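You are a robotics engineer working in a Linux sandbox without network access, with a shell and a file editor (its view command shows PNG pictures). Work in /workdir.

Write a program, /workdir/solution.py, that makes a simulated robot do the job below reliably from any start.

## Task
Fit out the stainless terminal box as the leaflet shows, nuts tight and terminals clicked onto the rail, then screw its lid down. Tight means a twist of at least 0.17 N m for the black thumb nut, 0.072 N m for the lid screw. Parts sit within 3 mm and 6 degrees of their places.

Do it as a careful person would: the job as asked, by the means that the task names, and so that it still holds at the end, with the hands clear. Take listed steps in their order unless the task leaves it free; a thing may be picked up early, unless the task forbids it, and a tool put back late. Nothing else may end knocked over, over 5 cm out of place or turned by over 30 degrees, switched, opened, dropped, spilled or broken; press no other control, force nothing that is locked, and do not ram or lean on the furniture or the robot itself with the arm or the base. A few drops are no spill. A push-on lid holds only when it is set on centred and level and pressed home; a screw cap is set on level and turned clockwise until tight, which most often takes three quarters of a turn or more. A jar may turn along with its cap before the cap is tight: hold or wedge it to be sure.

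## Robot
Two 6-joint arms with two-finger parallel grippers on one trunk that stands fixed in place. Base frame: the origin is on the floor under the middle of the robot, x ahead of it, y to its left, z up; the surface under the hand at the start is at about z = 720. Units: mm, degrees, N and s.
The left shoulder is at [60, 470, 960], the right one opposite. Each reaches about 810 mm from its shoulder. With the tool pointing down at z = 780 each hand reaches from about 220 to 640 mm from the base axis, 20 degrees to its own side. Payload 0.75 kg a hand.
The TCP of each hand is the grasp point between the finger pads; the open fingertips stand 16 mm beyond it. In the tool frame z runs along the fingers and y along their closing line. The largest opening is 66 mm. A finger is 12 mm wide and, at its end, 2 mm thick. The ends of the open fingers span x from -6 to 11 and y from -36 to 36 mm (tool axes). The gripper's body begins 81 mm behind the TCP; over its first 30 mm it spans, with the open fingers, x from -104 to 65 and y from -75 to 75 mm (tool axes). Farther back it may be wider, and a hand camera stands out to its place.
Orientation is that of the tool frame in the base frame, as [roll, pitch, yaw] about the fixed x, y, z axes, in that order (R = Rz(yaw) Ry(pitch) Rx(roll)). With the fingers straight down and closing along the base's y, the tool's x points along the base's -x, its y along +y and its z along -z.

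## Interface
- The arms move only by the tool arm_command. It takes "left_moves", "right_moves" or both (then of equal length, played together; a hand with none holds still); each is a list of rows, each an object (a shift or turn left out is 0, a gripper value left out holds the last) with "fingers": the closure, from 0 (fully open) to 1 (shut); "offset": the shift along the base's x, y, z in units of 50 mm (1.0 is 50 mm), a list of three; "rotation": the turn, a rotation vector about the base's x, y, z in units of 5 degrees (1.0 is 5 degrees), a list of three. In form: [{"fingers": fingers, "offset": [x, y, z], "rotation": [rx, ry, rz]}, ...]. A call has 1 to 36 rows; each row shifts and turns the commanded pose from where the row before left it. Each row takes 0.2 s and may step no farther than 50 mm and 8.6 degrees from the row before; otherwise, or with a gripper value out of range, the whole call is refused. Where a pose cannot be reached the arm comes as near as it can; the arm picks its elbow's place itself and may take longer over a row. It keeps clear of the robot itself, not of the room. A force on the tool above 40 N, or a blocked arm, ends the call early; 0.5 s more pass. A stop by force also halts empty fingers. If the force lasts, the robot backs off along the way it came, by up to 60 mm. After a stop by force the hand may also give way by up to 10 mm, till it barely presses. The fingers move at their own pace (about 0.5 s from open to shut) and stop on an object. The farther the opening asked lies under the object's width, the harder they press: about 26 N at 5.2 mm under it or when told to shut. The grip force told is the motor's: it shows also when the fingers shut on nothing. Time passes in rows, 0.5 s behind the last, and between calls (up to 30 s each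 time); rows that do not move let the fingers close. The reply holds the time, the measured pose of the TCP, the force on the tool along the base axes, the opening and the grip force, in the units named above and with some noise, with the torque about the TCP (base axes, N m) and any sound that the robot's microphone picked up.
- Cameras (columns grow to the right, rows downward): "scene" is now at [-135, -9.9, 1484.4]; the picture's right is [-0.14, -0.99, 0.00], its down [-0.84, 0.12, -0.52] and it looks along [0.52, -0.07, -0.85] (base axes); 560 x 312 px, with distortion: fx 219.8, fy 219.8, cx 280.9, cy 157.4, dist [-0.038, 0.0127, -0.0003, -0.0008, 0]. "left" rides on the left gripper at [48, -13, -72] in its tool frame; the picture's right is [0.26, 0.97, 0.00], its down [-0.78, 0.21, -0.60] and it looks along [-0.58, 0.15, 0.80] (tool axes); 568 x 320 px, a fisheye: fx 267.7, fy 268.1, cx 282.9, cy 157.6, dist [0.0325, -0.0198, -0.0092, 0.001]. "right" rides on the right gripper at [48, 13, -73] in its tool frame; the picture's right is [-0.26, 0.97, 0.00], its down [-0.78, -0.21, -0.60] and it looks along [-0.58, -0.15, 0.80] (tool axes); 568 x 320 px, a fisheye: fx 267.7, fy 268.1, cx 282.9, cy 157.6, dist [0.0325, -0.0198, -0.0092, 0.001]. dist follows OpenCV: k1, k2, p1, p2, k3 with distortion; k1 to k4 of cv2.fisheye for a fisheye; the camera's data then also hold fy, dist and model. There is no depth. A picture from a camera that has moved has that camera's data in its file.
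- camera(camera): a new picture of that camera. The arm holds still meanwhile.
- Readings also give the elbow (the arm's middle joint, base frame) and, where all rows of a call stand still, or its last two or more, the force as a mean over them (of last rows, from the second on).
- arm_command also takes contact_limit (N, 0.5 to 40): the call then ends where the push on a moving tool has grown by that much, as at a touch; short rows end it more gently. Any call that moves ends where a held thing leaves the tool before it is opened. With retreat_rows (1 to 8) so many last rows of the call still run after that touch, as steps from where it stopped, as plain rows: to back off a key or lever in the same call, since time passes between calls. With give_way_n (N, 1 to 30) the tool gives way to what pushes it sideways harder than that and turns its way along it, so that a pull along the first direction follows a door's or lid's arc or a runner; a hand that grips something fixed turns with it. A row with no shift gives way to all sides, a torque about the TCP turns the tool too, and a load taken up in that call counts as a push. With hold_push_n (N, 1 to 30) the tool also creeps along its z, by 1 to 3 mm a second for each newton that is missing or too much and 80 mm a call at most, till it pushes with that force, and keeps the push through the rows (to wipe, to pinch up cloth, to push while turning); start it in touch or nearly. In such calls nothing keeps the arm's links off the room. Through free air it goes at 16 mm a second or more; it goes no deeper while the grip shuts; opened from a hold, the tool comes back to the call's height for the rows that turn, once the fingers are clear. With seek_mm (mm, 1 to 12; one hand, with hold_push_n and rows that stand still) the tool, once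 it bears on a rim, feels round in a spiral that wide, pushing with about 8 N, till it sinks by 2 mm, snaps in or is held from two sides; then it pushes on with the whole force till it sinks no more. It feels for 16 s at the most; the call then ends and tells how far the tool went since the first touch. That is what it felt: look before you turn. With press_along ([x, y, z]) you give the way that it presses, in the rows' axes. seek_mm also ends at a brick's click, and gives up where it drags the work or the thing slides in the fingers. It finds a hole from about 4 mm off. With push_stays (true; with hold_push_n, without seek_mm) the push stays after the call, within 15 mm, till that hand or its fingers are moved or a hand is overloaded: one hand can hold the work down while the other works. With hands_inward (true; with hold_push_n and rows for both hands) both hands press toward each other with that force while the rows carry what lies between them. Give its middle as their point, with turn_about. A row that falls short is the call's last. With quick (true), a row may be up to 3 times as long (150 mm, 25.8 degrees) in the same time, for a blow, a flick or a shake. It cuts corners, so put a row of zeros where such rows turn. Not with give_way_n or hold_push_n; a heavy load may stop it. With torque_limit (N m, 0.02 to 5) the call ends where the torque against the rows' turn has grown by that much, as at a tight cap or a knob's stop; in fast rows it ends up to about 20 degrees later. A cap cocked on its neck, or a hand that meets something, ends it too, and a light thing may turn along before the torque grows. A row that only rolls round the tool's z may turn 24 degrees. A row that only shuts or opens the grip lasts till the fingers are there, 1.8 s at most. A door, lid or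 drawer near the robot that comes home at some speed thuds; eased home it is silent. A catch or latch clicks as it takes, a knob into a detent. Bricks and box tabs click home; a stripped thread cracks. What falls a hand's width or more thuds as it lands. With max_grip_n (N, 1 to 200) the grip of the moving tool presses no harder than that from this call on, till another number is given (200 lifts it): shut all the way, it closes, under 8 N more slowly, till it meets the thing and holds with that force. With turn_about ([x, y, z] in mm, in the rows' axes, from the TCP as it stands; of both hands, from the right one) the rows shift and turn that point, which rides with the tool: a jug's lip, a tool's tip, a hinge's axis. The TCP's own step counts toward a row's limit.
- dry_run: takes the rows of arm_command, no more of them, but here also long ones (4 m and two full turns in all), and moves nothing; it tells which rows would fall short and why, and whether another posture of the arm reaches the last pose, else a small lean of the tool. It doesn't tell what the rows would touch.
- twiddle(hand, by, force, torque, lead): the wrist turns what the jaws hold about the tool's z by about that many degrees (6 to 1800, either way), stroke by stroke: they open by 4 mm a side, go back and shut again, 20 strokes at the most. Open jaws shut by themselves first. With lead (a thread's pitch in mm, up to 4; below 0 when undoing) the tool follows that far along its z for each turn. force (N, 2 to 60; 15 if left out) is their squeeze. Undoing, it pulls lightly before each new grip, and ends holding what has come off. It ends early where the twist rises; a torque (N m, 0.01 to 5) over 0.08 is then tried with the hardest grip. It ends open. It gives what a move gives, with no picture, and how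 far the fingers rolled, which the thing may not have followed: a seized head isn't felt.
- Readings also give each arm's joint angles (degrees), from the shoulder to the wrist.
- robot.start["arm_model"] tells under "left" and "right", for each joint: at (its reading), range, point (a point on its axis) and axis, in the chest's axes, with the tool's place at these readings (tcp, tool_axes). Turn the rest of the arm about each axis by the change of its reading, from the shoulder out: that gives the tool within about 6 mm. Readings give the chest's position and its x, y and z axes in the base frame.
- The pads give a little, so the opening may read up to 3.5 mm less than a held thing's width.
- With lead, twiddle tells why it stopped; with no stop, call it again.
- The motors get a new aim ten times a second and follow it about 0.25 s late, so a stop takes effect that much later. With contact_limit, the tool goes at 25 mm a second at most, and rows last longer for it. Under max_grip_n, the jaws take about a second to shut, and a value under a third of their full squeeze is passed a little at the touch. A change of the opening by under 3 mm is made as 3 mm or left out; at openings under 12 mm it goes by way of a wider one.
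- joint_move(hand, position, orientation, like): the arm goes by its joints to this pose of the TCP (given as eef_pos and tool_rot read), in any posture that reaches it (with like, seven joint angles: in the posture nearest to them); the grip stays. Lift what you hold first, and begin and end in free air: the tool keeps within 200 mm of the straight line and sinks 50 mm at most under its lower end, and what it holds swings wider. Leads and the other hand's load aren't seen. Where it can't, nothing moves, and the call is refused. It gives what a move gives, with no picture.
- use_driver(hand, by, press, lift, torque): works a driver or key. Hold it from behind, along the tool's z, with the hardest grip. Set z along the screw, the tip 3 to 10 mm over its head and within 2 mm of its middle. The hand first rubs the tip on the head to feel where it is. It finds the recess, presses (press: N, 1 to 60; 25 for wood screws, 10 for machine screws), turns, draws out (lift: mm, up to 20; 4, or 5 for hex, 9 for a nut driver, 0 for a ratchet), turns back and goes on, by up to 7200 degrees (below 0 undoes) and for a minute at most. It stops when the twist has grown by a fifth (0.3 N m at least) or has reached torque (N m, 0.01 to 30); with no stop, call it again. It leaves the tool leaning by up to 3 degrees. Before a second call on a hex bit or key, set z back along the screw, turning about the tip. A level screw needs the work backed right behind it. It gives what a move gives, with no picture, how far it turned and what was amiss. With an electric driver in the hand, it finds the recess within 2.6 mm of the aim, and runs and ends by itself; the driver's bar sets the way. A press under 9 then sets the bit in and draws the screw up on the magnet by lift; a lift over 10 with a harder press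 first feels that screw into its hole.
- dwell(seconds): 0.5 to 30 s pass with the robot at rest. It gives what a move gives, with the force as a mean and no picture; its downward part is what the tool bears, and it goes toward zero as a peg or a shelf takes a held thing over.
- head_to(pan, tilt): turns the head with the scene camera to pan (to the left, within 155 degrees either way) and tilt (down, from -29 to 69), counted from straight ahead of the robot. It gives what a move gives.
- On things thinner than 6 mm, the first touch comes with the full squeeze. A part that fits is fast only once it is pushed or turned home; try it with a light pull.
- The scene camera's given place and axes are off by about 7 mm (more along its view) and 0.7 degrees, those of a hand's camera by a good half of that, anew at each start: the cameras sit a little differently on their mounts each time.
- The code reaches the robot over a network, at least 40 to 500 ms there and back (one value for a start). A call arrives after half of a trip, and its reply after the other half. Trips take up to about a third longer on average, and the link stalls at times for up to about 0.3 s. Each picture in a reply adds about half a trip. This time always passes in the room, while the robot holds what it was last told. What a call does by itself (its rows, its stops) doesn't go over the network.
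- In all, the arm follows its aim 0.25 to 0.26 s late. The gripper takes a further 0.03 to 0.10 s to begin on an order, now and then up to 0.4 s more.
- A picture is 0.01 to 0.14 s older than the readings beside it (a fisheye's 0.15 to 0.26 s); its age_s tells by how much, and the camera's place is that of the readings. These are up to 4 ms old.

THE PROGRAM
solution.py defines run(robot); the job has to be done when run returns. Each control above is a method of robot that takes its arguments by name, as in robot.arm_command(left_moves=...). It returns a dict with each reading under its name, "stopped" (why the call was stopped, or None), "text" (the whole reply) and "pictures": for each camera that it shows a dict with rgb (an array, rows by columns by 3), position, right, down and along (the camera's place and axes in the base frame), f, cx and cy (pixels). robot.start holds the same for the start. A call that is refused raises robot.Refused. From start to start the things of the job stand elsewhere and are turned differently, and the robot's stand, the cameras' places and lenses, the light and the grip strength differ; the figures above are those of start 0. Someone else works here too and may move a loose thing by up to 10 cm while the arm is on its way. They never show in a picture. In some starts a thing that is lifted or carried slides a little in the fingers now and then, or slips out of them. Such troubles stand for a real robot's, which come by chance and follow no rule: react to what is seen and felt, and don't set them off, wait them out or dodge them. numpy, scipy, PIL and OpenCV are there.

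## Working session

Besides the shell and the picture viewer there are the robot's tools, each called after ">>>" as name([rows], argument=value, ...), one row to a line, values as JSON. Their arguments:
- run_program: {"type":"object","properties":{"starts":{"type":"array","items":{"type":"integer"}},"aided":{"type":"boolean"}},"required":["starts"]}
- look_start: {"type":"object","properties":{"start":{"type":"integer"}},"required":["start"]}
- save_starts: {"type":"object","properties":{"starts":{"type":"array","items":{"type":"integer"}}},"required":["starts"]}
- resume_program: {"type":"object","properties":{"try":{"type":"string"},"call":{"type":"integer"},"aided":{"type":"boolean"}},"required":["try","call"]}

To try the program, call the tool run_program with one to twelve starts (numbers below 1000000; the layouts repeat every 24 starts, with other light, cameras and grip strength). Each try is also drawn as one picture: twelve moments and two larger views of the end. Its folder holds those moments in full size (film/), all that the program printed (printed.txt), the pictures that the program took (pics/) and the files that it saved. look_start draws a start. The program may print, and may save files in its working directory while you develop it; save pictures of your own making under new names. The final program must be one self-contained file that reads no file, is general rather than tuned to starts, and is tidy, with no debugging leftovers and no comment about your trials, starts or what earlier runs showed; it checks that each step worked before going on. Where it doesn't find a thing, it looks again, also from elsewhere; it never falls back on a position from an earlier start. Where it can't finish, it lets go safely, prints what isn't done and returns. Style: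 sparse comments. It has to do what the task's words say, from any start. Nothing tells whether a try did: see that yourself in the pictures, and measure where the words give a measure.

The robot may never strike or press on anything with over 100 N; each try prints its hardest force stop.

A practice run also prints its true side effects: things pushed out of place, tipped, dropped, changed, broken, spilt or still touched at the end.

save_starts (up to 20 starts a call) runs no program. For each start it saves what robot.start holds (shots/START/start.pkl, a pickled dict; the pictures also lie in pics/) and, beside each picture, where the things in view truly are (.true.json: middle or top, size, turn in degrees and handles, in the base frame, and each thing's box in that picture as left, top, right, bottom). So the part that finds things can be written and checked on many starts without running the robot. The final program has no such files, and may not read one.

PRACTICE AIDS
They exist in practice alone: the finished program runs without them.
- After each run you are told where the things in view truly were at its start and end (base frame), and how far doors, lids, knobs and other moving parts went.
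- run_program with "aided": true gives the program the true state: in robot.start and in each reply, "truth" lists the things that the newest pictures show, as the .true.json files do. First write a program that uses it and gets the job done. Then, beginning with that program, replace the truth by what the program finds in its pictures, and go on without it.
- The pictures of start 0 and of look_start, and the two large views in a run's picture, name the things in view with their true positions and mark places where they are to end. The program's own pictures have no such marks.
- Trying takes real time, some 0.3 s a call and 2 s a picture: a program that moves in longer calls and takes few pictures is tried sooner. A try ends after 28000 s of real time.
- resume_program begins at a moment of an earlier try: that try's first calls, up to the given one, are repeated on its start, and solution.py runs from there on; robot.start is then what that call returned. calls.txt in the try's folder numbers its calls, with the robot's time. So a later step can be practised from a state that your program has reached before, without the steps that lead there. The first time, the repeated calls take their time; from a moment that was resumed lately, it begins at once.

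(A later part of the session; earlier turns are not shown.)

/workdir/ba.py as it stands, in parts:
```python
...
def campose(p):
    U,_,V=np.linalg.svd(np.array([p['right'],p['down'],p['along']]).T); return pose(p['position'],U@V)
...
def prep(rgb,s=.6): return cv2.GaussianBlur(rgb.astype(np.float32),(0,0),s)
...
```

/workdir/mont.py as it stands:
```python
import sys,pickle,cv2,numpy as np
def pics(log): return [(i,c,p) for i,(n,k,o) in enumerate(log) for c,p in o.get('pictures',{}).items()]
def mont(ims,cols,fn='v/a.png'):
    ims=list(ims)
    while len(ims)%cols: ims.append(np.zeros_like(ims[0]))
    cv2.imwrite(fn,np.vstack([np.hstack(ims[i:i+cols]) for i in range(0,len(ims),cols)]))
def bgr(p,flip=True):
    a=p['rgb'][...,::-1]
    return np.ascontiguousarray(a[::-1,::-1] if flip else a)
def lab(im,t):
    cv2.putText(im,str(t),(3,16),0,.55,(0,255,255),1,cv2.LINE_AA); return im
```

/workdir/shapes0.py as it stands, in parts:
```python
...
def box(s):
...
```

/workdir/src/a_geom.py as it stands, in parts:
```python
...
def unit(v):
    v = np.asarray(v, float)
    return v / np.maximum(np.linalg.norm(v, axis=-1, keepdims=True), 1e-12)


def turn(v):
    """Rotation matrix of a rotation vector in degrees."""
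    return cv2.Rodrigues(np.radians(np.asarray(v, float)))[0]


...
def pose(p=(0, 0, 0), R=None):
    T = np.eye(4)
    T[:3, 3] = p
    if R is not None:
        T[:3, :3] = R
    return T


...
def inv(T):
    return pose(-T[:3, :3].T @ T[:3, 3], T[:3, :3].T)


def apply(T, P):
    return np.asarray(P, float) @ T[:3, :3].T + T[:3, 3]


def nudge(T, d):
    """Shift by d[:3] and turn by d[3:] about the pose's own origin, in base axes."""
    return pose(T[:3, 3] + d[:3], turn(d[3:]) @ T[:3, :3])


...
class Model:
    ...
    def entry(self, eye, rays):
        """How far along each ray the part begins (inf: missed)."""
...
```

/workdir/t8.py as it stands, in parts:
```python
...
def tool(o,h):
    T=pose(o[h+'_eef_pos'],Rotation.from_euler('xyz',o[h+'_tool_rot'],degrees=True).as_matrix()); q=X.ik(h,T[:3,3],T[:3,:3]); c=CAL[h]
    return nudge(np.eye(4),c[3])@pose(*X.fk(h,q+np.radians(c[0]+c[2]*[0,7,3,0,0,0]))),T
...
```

View /workdir/v/a.png

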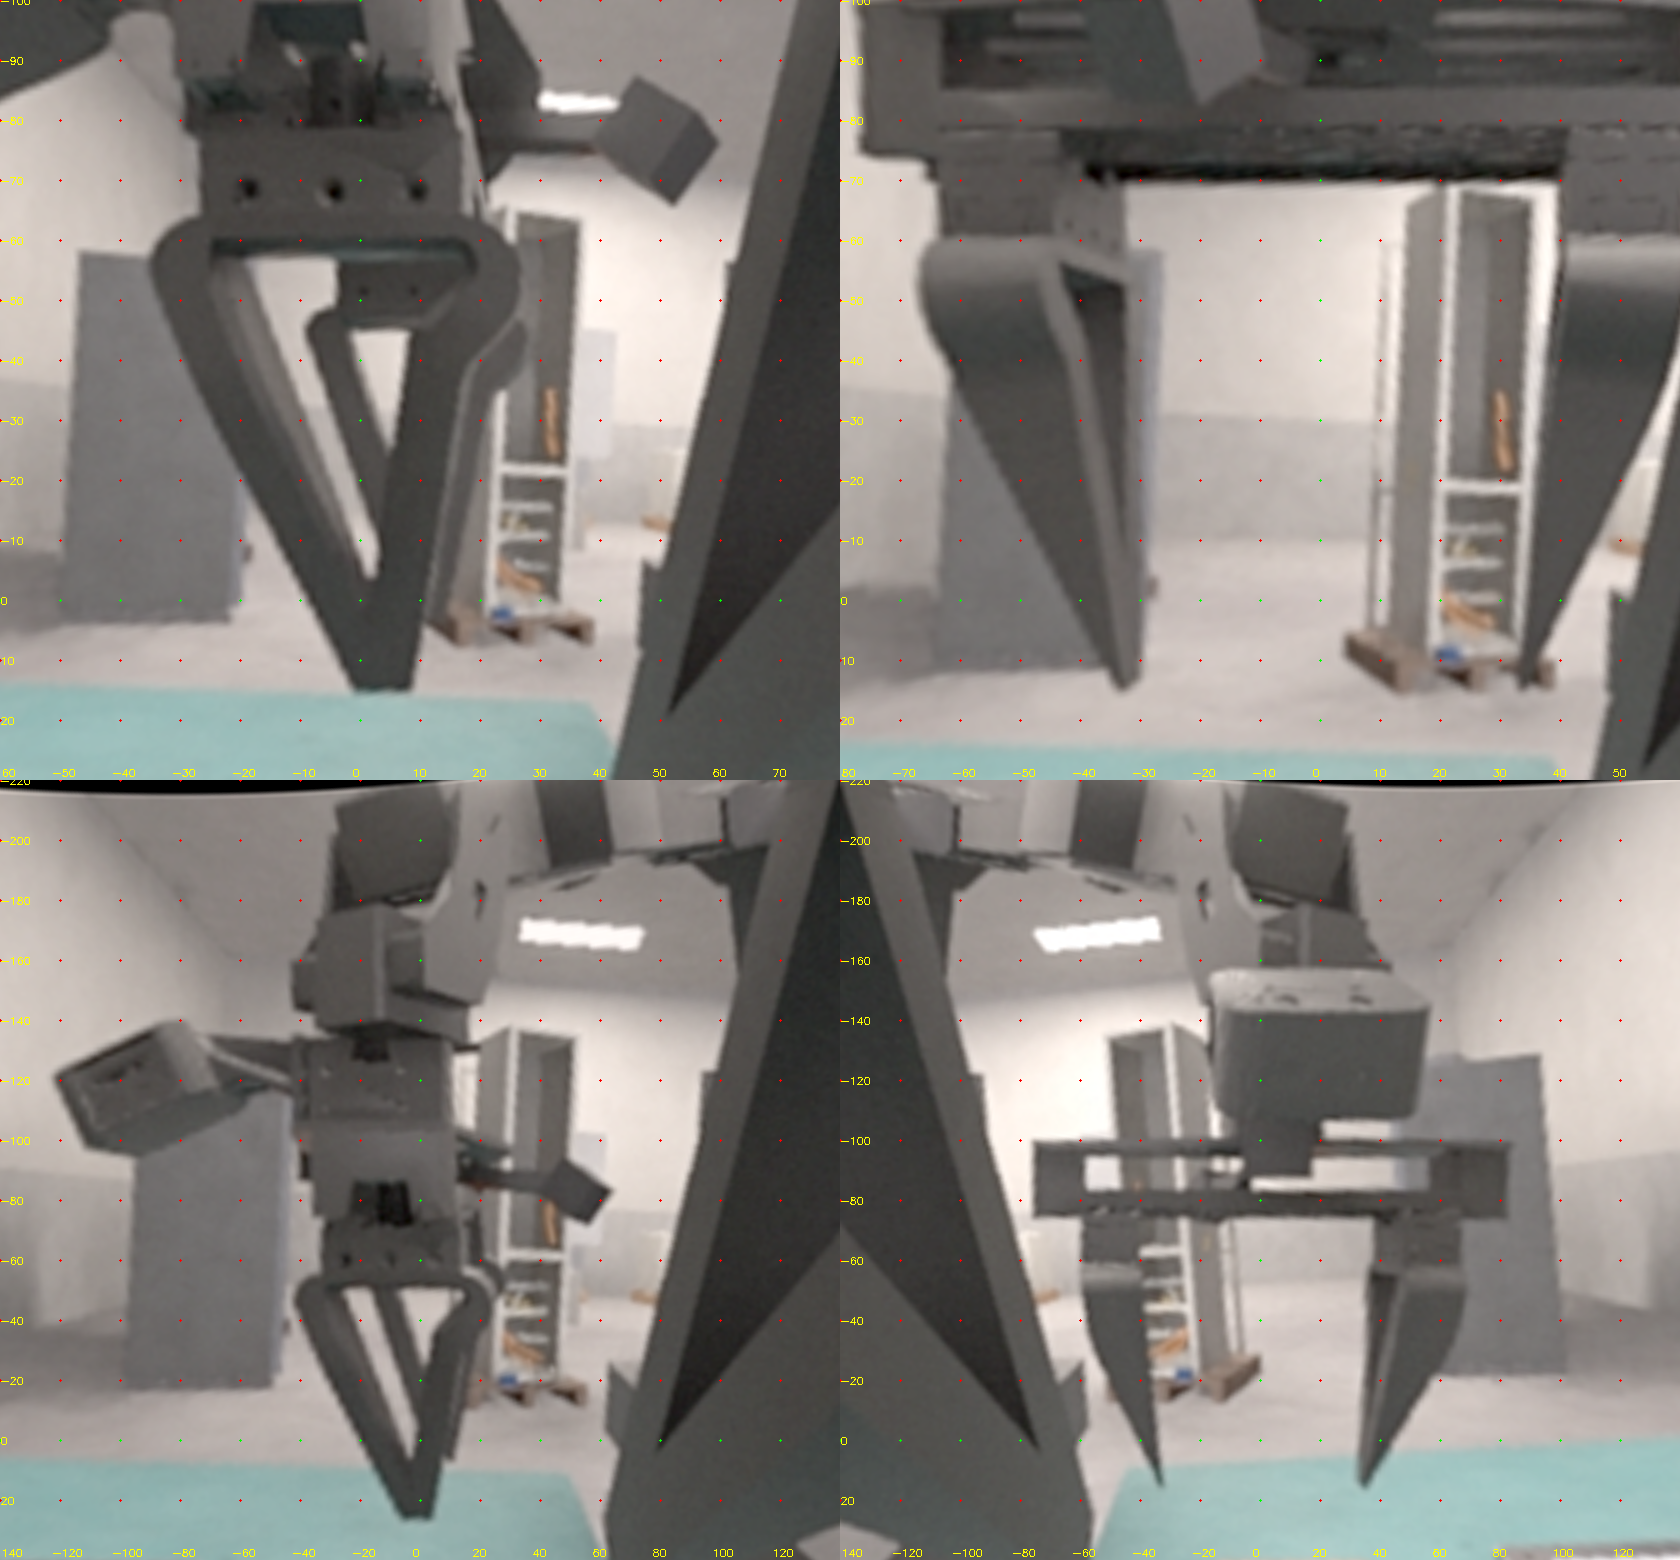

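```bash
cd /workdir
cat > t9.py <<'E'
from shapes0 import *
from mont import *
import json
for f in('005_start0','004_start0'):
  L=pickle.load(open(f'runs/{f}/log.pkl','rb'))
  for i,(n,k,o) in enumerate(L):
    ex=[l for l in o['text'].split('\n') if not l.startswith(('time','left_','right_','chest','head','taken','truth')) and 'allow' not in l]
    if ex: print(i,str(ex)[:420])
views,O,S=pickle.load(open('ba2.pkl','rb')); S['b_cz0']=60
m=box(S); keep=(m.P[:,2]>70)|(m.tags=='jig')
import ba
out=[]
for s in range(24):
    d=pickle.load(open(f'shots/{s}/start.pkl','rb')); p=d['pictures']['scene']; C=campose(p)
    def pr(Q):
        x=Q[...,:2]/Q[...,2:]; r2=(x*x).sum(-1,keepdims=True); k=p['dist']; return x*(1+k[0]*r2+k[1]*r2*r2)*p['f']+[p['cx'],p['cy']]
    T=[t for t in json.load(open(f'shots/{s}/pics/000_scene.true.json'))['things'] if 'box' in t and t['size'][1]<49 and t['size'][0]<50]
    W=np.array([t['centre'] for t in T]); U=np.array([[(t['box'][0]+t['box'][2])/2,(t['box'][1]+t['box'][3])/2] for t in T])
    from scipy.optimize import least_squares
    x=least_squares(lambda x:np.r_[(pr(apply(inv(nudge(C,x)),W))-U).ravel()*2,x/[5,5,5,.6,.6,.6]],np.zeros(6),loss='cauchy').x; C=nudge(C,x)
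    X,Y=np.meshgrid(np.arange(900,150,-2.5),np.arange(400,-650,-2.5),indexing='ij')
    U=pr(apply(inv(C),np.stack([X,Y,X*0+720],-1))).astype(np.float32)
    im=cv2.remap(p['rgb'][...,::-1],U[...,0],U[...,1],cv2.INTER_CUBIC)
    I=prep(p['rgb']); gx,gy=cv2.Sobel(I,-1,1,0)/8,cv2.Sobel(I,-1,0,1)/8
    best=(0,)
    T0=pose([480,0,720],turn([0,0,-90])); e=apply(inv(T0),C[:3,3]); vis=m.entry(e,m.P-e)>.9995; P=m.P[vis][::3]; D=m.T[vis][::3]
    g=np.stack(np.meshgrid(np.arange(380,640,4.),np.arange(-160,200,4.),[720.]),-1).reshape(-1,1,3)
    for yaw in range(-106,-73,2):
        R=turn([0,0,yaw]); u=pr(apply(inv(C),g+P@R.T)); u0=pr(apply(inv(C),[480,0,720]+P@R.T)); t=unit(pr(apply(inv(C),[480,0,720]+(P+D)@R.T))-u0)
        iu=np.clip(u.round().astype(int),0,[559,311]); a=gx[iu[...,1],iu[...,0]]; b=gy[iu[...,1],iu[...,0]]
        sc=(np.minimum(np.linalg.norm(-a*t[:,1:]+b*t[:,:1],axis=-1),10)-np.minimum(np.linalg.norm(a*t[:,:1]+b*t[:,1:],axis=-1),10)).mean(1); j=sc.argmax()
        if sc[j]>best[0]: best=(sc[j],g[j,0],yaw)
    Tb=pose(best[1],turn([0,0,best[2]]))
    H=apply(Tb,[[a*108,b*63,0] for a in(-1,1) for b in(-1,1)])
    print(s,round(best[0],1),best[1][:2],best[2],'holes L',np.hypot(H[:,0]-60,H[:,1]-470).round(),'R',np.hypot(H[:,0]-60,H[:,1]+470).round())
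    q=apply(Tb,[[a*120,b*75,0] for a,b in((-1,-1),(1,-1),(1,1),(-1,1))]); cv2.polylines(im,[np.c_[(400-q[:,1])/2.5,(900-q[:,0])/2.5].astype(np.int32)],True,(0,0,255))
    out.append(lab(im,s))
mont(out[:20],4)
E
python3 t9.py
```

```text
17 ['right hand out of reach, approached as far as the arm can: row 10 (row 10: joint 6 at its end (1 is at the shoulder); short by 1.0 mm and 7.0 degrees)']
28 ['the right wrist leant on something, up to 22 N']
29 ['the right wrist leant on something, up to 20 N']
31 ['the right wrist leant on something, up to 20 N']
32 ['the right wrist leant on something, up to 5 N', 'stops so far: 1', 'stopped in row 2 (right hand): the arm was blocked (hand on something outside); the commanded pose is now the measured one']
33 ['stops so far: 1']
34 ['stops so far: 1']
36 ['stops so far: 1']
37 ['stops so far: 1']
39 ['stops so far: 1']
40 ['stops so far: 1']
42 ['stops so far: 1']
43 ['stops so far: 1']
44 ['stops so far: 1']
45 ['stops so far: 1']
47 ['stops so far: 1']
48 ['stops so far: 1']
49 ['stops so far: 1']
50 ['stops so far: 1']
52 ['stops so far: 1']
53 ['stops so far: 1']
55 ['stops so far: 1']
56 ['stops so far: 1']
57 ['stops so far: 1']
58 ['stops so far: 1']
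60 ['stops so far: 1']
61 ['stops so far: 1']
63 ['stops so far: 1']
64 ['stops so far: 1']
65 ['stops so far: 1']
66 ['stops so far: 1']
68 ['stops so far: 1']
69 ['stops so far: 1']
70 ['stops so far: 1']
71 ['stops so far: 1']
73 ['stops so far: 1']
74 ['stops so far: 1']
75 ['stops so far: 1']
76 ['stops so far: 1']
77 ['stops so far: 1']
79 ['stops so far: 1']
80 ['stops so far: 1']
81 ['stops so far: 1']
82 ['stops so far: 1']
84 ['stops so far: 1']
85 ['stops so far: 1']
86 ['stops so far: 1']
87 ['stops so far: 1']
89 ['stops so far: 1']
90 ['stops so far: 1']
91 ['stops so far: 1']
92 ['stops so far: 1']
94 ['stops so far: 1']
95 ['stops so far: 1']
96 ['stops so far: 1']
97 ['stops so far: 1']
99 ['stops so far: 1']
100 ['stops so far: 1']
101 ['stops so far: 1']
102 ['stops so far: 1']
104 ['stops so far: 1']
105 ['stops so far: 1']
106 ['stops so far: 1']
107 ['stops so far: 1']
109 ['stops so far: 1']
110 ['stops so far: 1']
111 ['stops so far: 1']
112 ['stops so far: 1']
114 ['stops so far: 1']
115 ['stops so far: 1']
116 ['stops so far: 1']
117 ['stops so far: 1']
119 ['stops so far: 1']
120 ['stops so far: 1']
123 ['stops so far: 1']
126 ['stops so far: 1']
129 ['stops so far: 1']
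9 ['right hand out of reach, approached as far as the arm can: row 2 (row 2: the arm is stretched; short by 25.0 mm and 0.0 degrees)']
11 ['right hand out of reach, approached as far as the arm can: row 1 (row 1: the arm is stretched; short by 32.0 mm and 0.0 degrees)']
17 ['right hand out of reach, approached as far as the arm can: row 2 (row 2: the arm is stretched; short by 24.0 mm and 0.0 degrees)']
23 ['right hand out of reach, approached as far as the arm can: row 2 (row 2: joint 2 at its end (1 is at the shoulder); short by 21.0 mm and 0.0 degrees)']
0 3.5 [468. -48.] -90 holes L [536. 624. 715. 783.] R [632. 709. 466. 566.]
1 2.8 [ 468. -100.] -90 holes L [577. 660. 761. 826.] R [589. 671. 433. 539.]
2 3.5 [416. -96.] -90 holes L [544. 621. 735. 794.] R [564. 639. 396. 496.]
3 3.3 [468.  56.] -90 holes L [461. 562. 626. 703.] R [722. 790. 542. 630.]
4 3.2 [468.  52.] -90 holes L [464. 564. 629. 706.] R [718. 787. 539. 627.]
5 3.0 [516.  52.] -92 holes L [502. 609. 653. 738.] R [746. 817. 570. 660.]
6 3.5 [468.  52.] -90 holes L [464. 564. 629. 706.] R [718. 787. 539. 627.]
7 3.8 [464.  52.] -90 holes L [461. 561. 627. 703.] R [716. 784. 536. 624.]
8 2.8 [464. -44.] -90 holes L [530. 619. 709. 778.] R [634. 709. 466. 565.]
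9 3.6 [464. -48.] -90 holes L [533. 621. 713. 781.] R [630. 706. 464. 563.]
10 3.1 [464.  52.] -92 holes L [462. 565. 623. 702.] R [720. 785. 536. 620.]
11 3.1 [464.   4.] -90 holes L [494. 588. 668. 740.] R [675. 746. 500. 593.]
12 3.6 [464.  56.] -90 holes L [458. 558. 624. 700.] R [720. 787. 539. 627.]
13 3.0 [560. -96.] -88 holes L [632. 721. 807. 879.] R [646. 740. 514. 627.]
14 3.4 [464.   0.] -90 holes L [497. 591. 671. 743.] R [671. 743. 497. 591.]
15 3.4 [512. -96.] -88 holes L [600. 685. 782. 849.] R [615. 704. 473. 584.]
16 3.7 [412. 100.] -92 holes L [391. 495. 555. 632.] R [740. 795. 545. 617.]
17 3.6 [412.   4.] -90 holes L [460. 548. 643. 708.] R [650. 715. 466. 553.]
18 3.7 [468.   4.] -90 holes L [497. 592. 670. 743.] R [677. 749. 503. 596.]
19 3.2 [468.   0.] -92 holes L [501. 598. 669. 745.] R [677. 746. 499. 590.]
20 3.5 [468.   4.] -90 holes L [497. 592. 670. 743.] R [677. 749. 503. 596.]
21 3.1 [516. -44.] -88 holes L [564. 655. 740. 811.] R [659. 744. 507. 613.]
22 3.8 [416.   4.] -88 holes L [462. 547. 648. 711.] R [648. 717. 470. 561.]
23 3.5 [516. -96.] -90 holes L [604. 692. 780. 851.] R [622. 708. 475. 583.]
```

View /workdir/v/a.png

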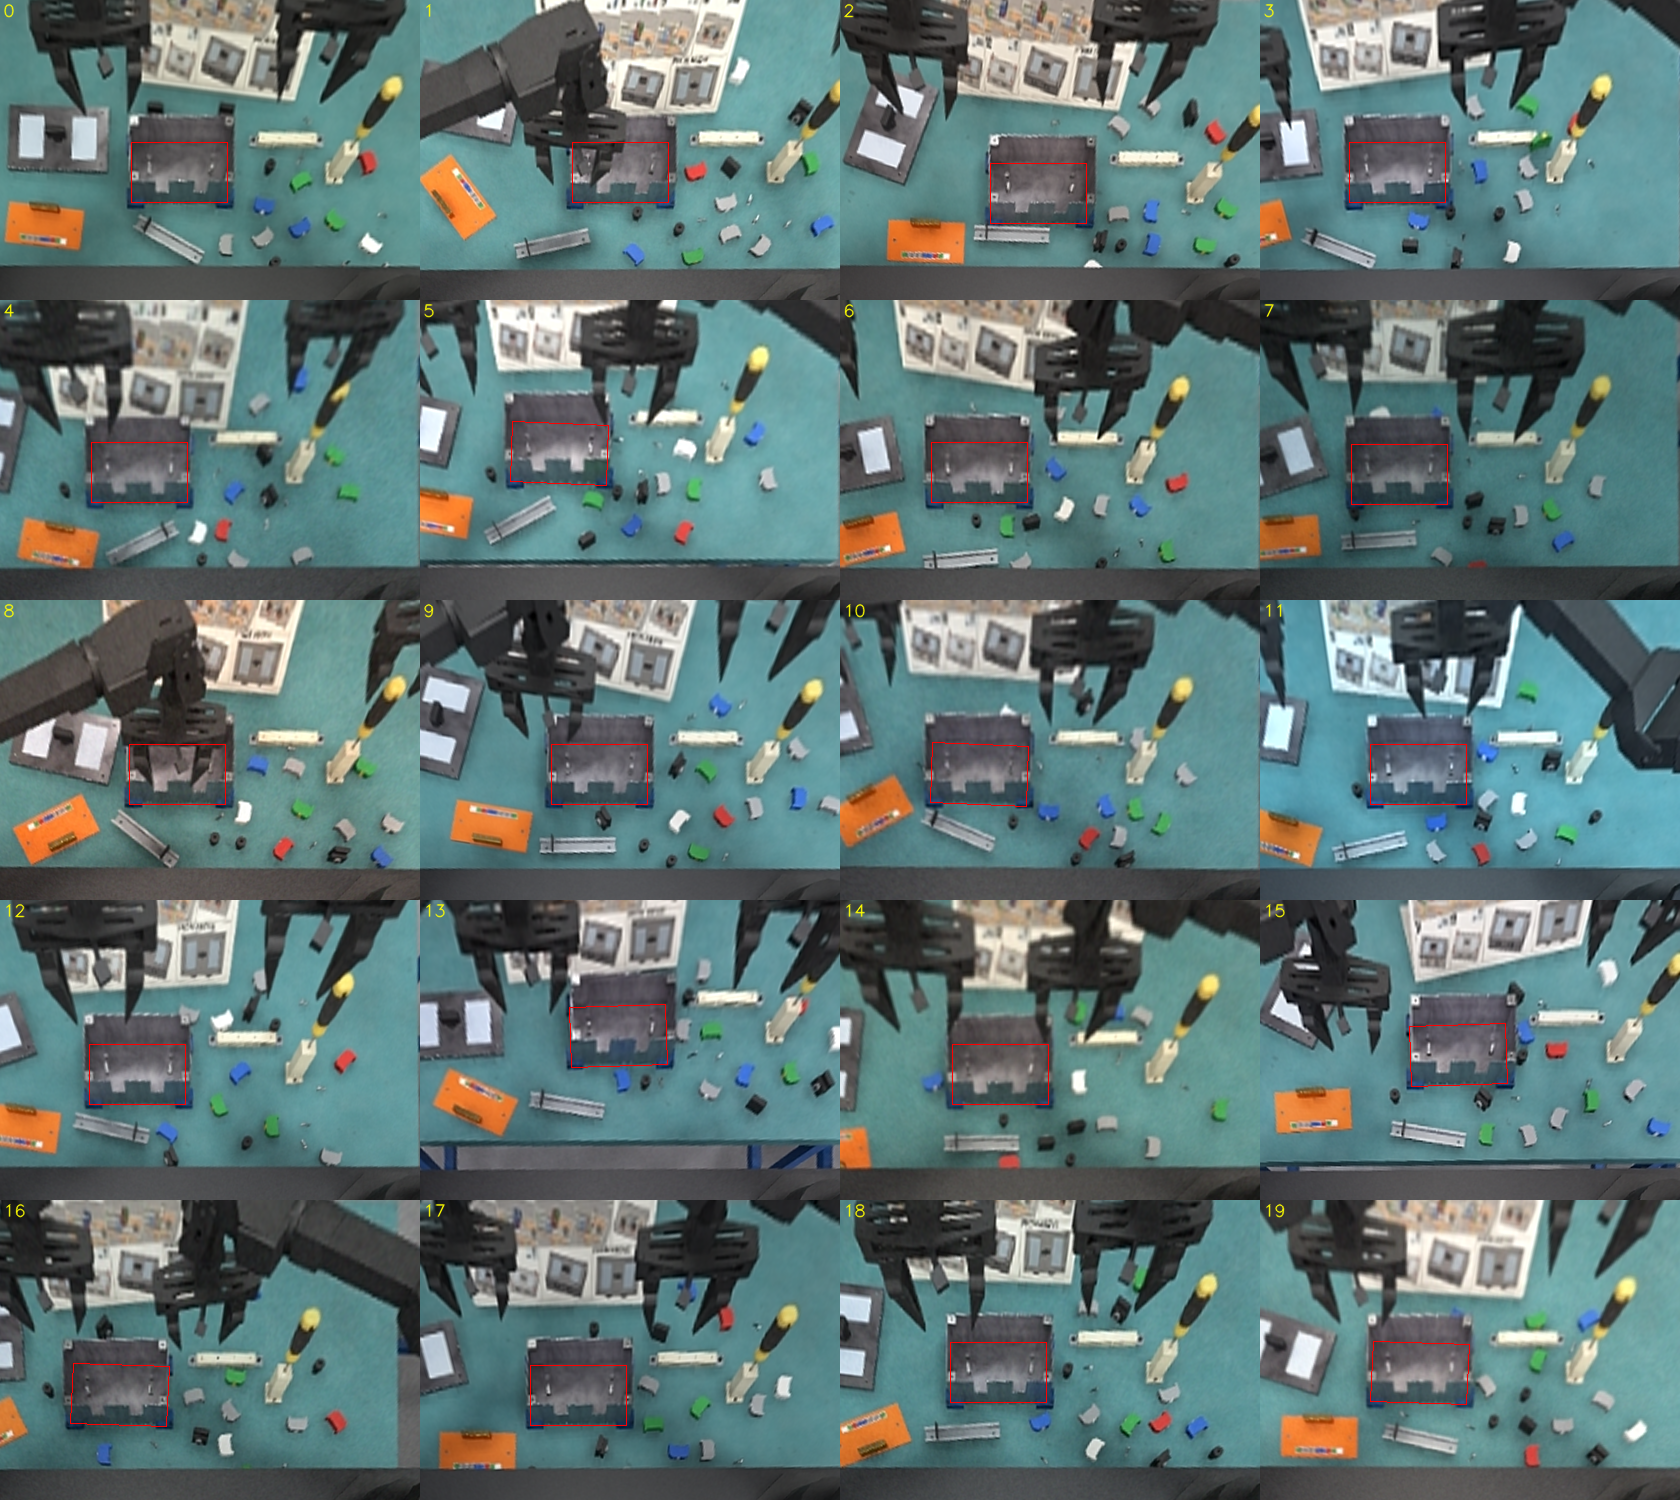

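```bash
cd /workdir && ls -la . src runs
```

```text
.:
total 16304
drwxr-xr-x  9 agent agent     4096 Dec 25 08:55 .
drwxr-xr-x 22 root  root      4096 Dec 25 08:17 ..
drwxr-xr-x  2 agent agent     4096 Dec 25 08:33 __pycache__
-rw-r--r--  1 agent agent     7190 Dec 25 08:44 ba.py
-rw-r--r--  1 agent agent   366683 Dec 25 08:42 ba0.pkl
-rw-r--r--  1 agent agent    10348 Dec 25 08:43 ba1.pkl
-rw-r--r--  1 agent agent 16197511 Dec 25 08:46 ba2.pkl
-rw-r--r--  1 agent agent     1221 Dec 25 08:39 cal1.py
-rw-r--r--  1 agent agent     1172 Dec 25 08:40 cal2.py
-rw-r--r--  1 agent agent      962 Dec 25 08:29 kin0.py
-rw-r--r--  1 agent agent      538 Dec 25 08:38 mont.py
drwxr-xr-x  2 agent agent     4096 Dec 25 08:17 pics
drwxr-xr-x  8 agent agent     4096 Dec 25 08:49 runs
-rw-r--r--  1 agent agent     3322 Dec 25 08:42 shapes0.py
drwxr-xr-x 26 agent agent     4096 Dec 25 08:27 shots
-rw-r--r--  1 agent agent     2094 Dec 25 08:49 solution.py
drwxr-xr-x  2 agent agent     4096 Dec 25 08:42 src
drwxr-xr-x  3 agent agent     4096 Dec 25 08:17 start0
-rw-r--r--  1 agent agent     1270 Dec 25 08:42 t1.py
-rw-r--r--  1 agent agent     1772 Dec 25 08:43 t2.py
-rw-r--r--  1 agent agent     1101 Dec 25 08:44 t3.py
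-rw-r--r--  1 agent agent     1409 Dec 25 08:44 t4.py
-rw-r--r--  1 agent agent     2157 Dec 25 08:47 t5.py
-rw-r--r--  1 agent agent      613 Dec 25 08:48 t6.py
-rw-r--r--  1 agent agent     1160 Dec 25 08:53 t7.py
-rw-r--r--  1 agent agent     1713 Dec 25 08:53 t8.py
-rw-r--r--  1 agent agent     2667 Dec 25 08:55 t9.py
drwxr-xr-x  2 agent agent     4096 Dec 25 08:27 v
-rw-r--r--  1 agent agent     3567 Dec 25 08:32 xlib.py

runs:
total 32
drwxr-xr-x 8 agent agent 4096 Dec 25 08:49 .
drwxr-xr-x 9 agent agent 4096 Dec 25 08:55 ..
drwxr-xr-x 3 agent agent 4096 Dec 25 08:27 003_start1
drwxr-xr-x 4 agent agent 4096 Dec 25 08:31 004_start0
drwxr-xr-x 4 agent agent 4096 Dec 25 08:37 005_start0
drwxr-xr-x 4 agent agent 4096 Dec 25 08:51 006_start0
drwxr-xr-x 4 agent agent 4096 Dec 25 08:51 006_start1
drwxr-xr-x 4 agent agent 4096 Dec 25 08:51 006_start2

src:
total 16
drwxr-xr-x 2 agent agent 4096 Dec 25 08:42 .
drwxr-xr-x 9 agent agent 4096 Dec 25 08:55 ..
-rw-r--r-- 1 agent agent 6636 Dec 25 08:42 a_geom.py
```

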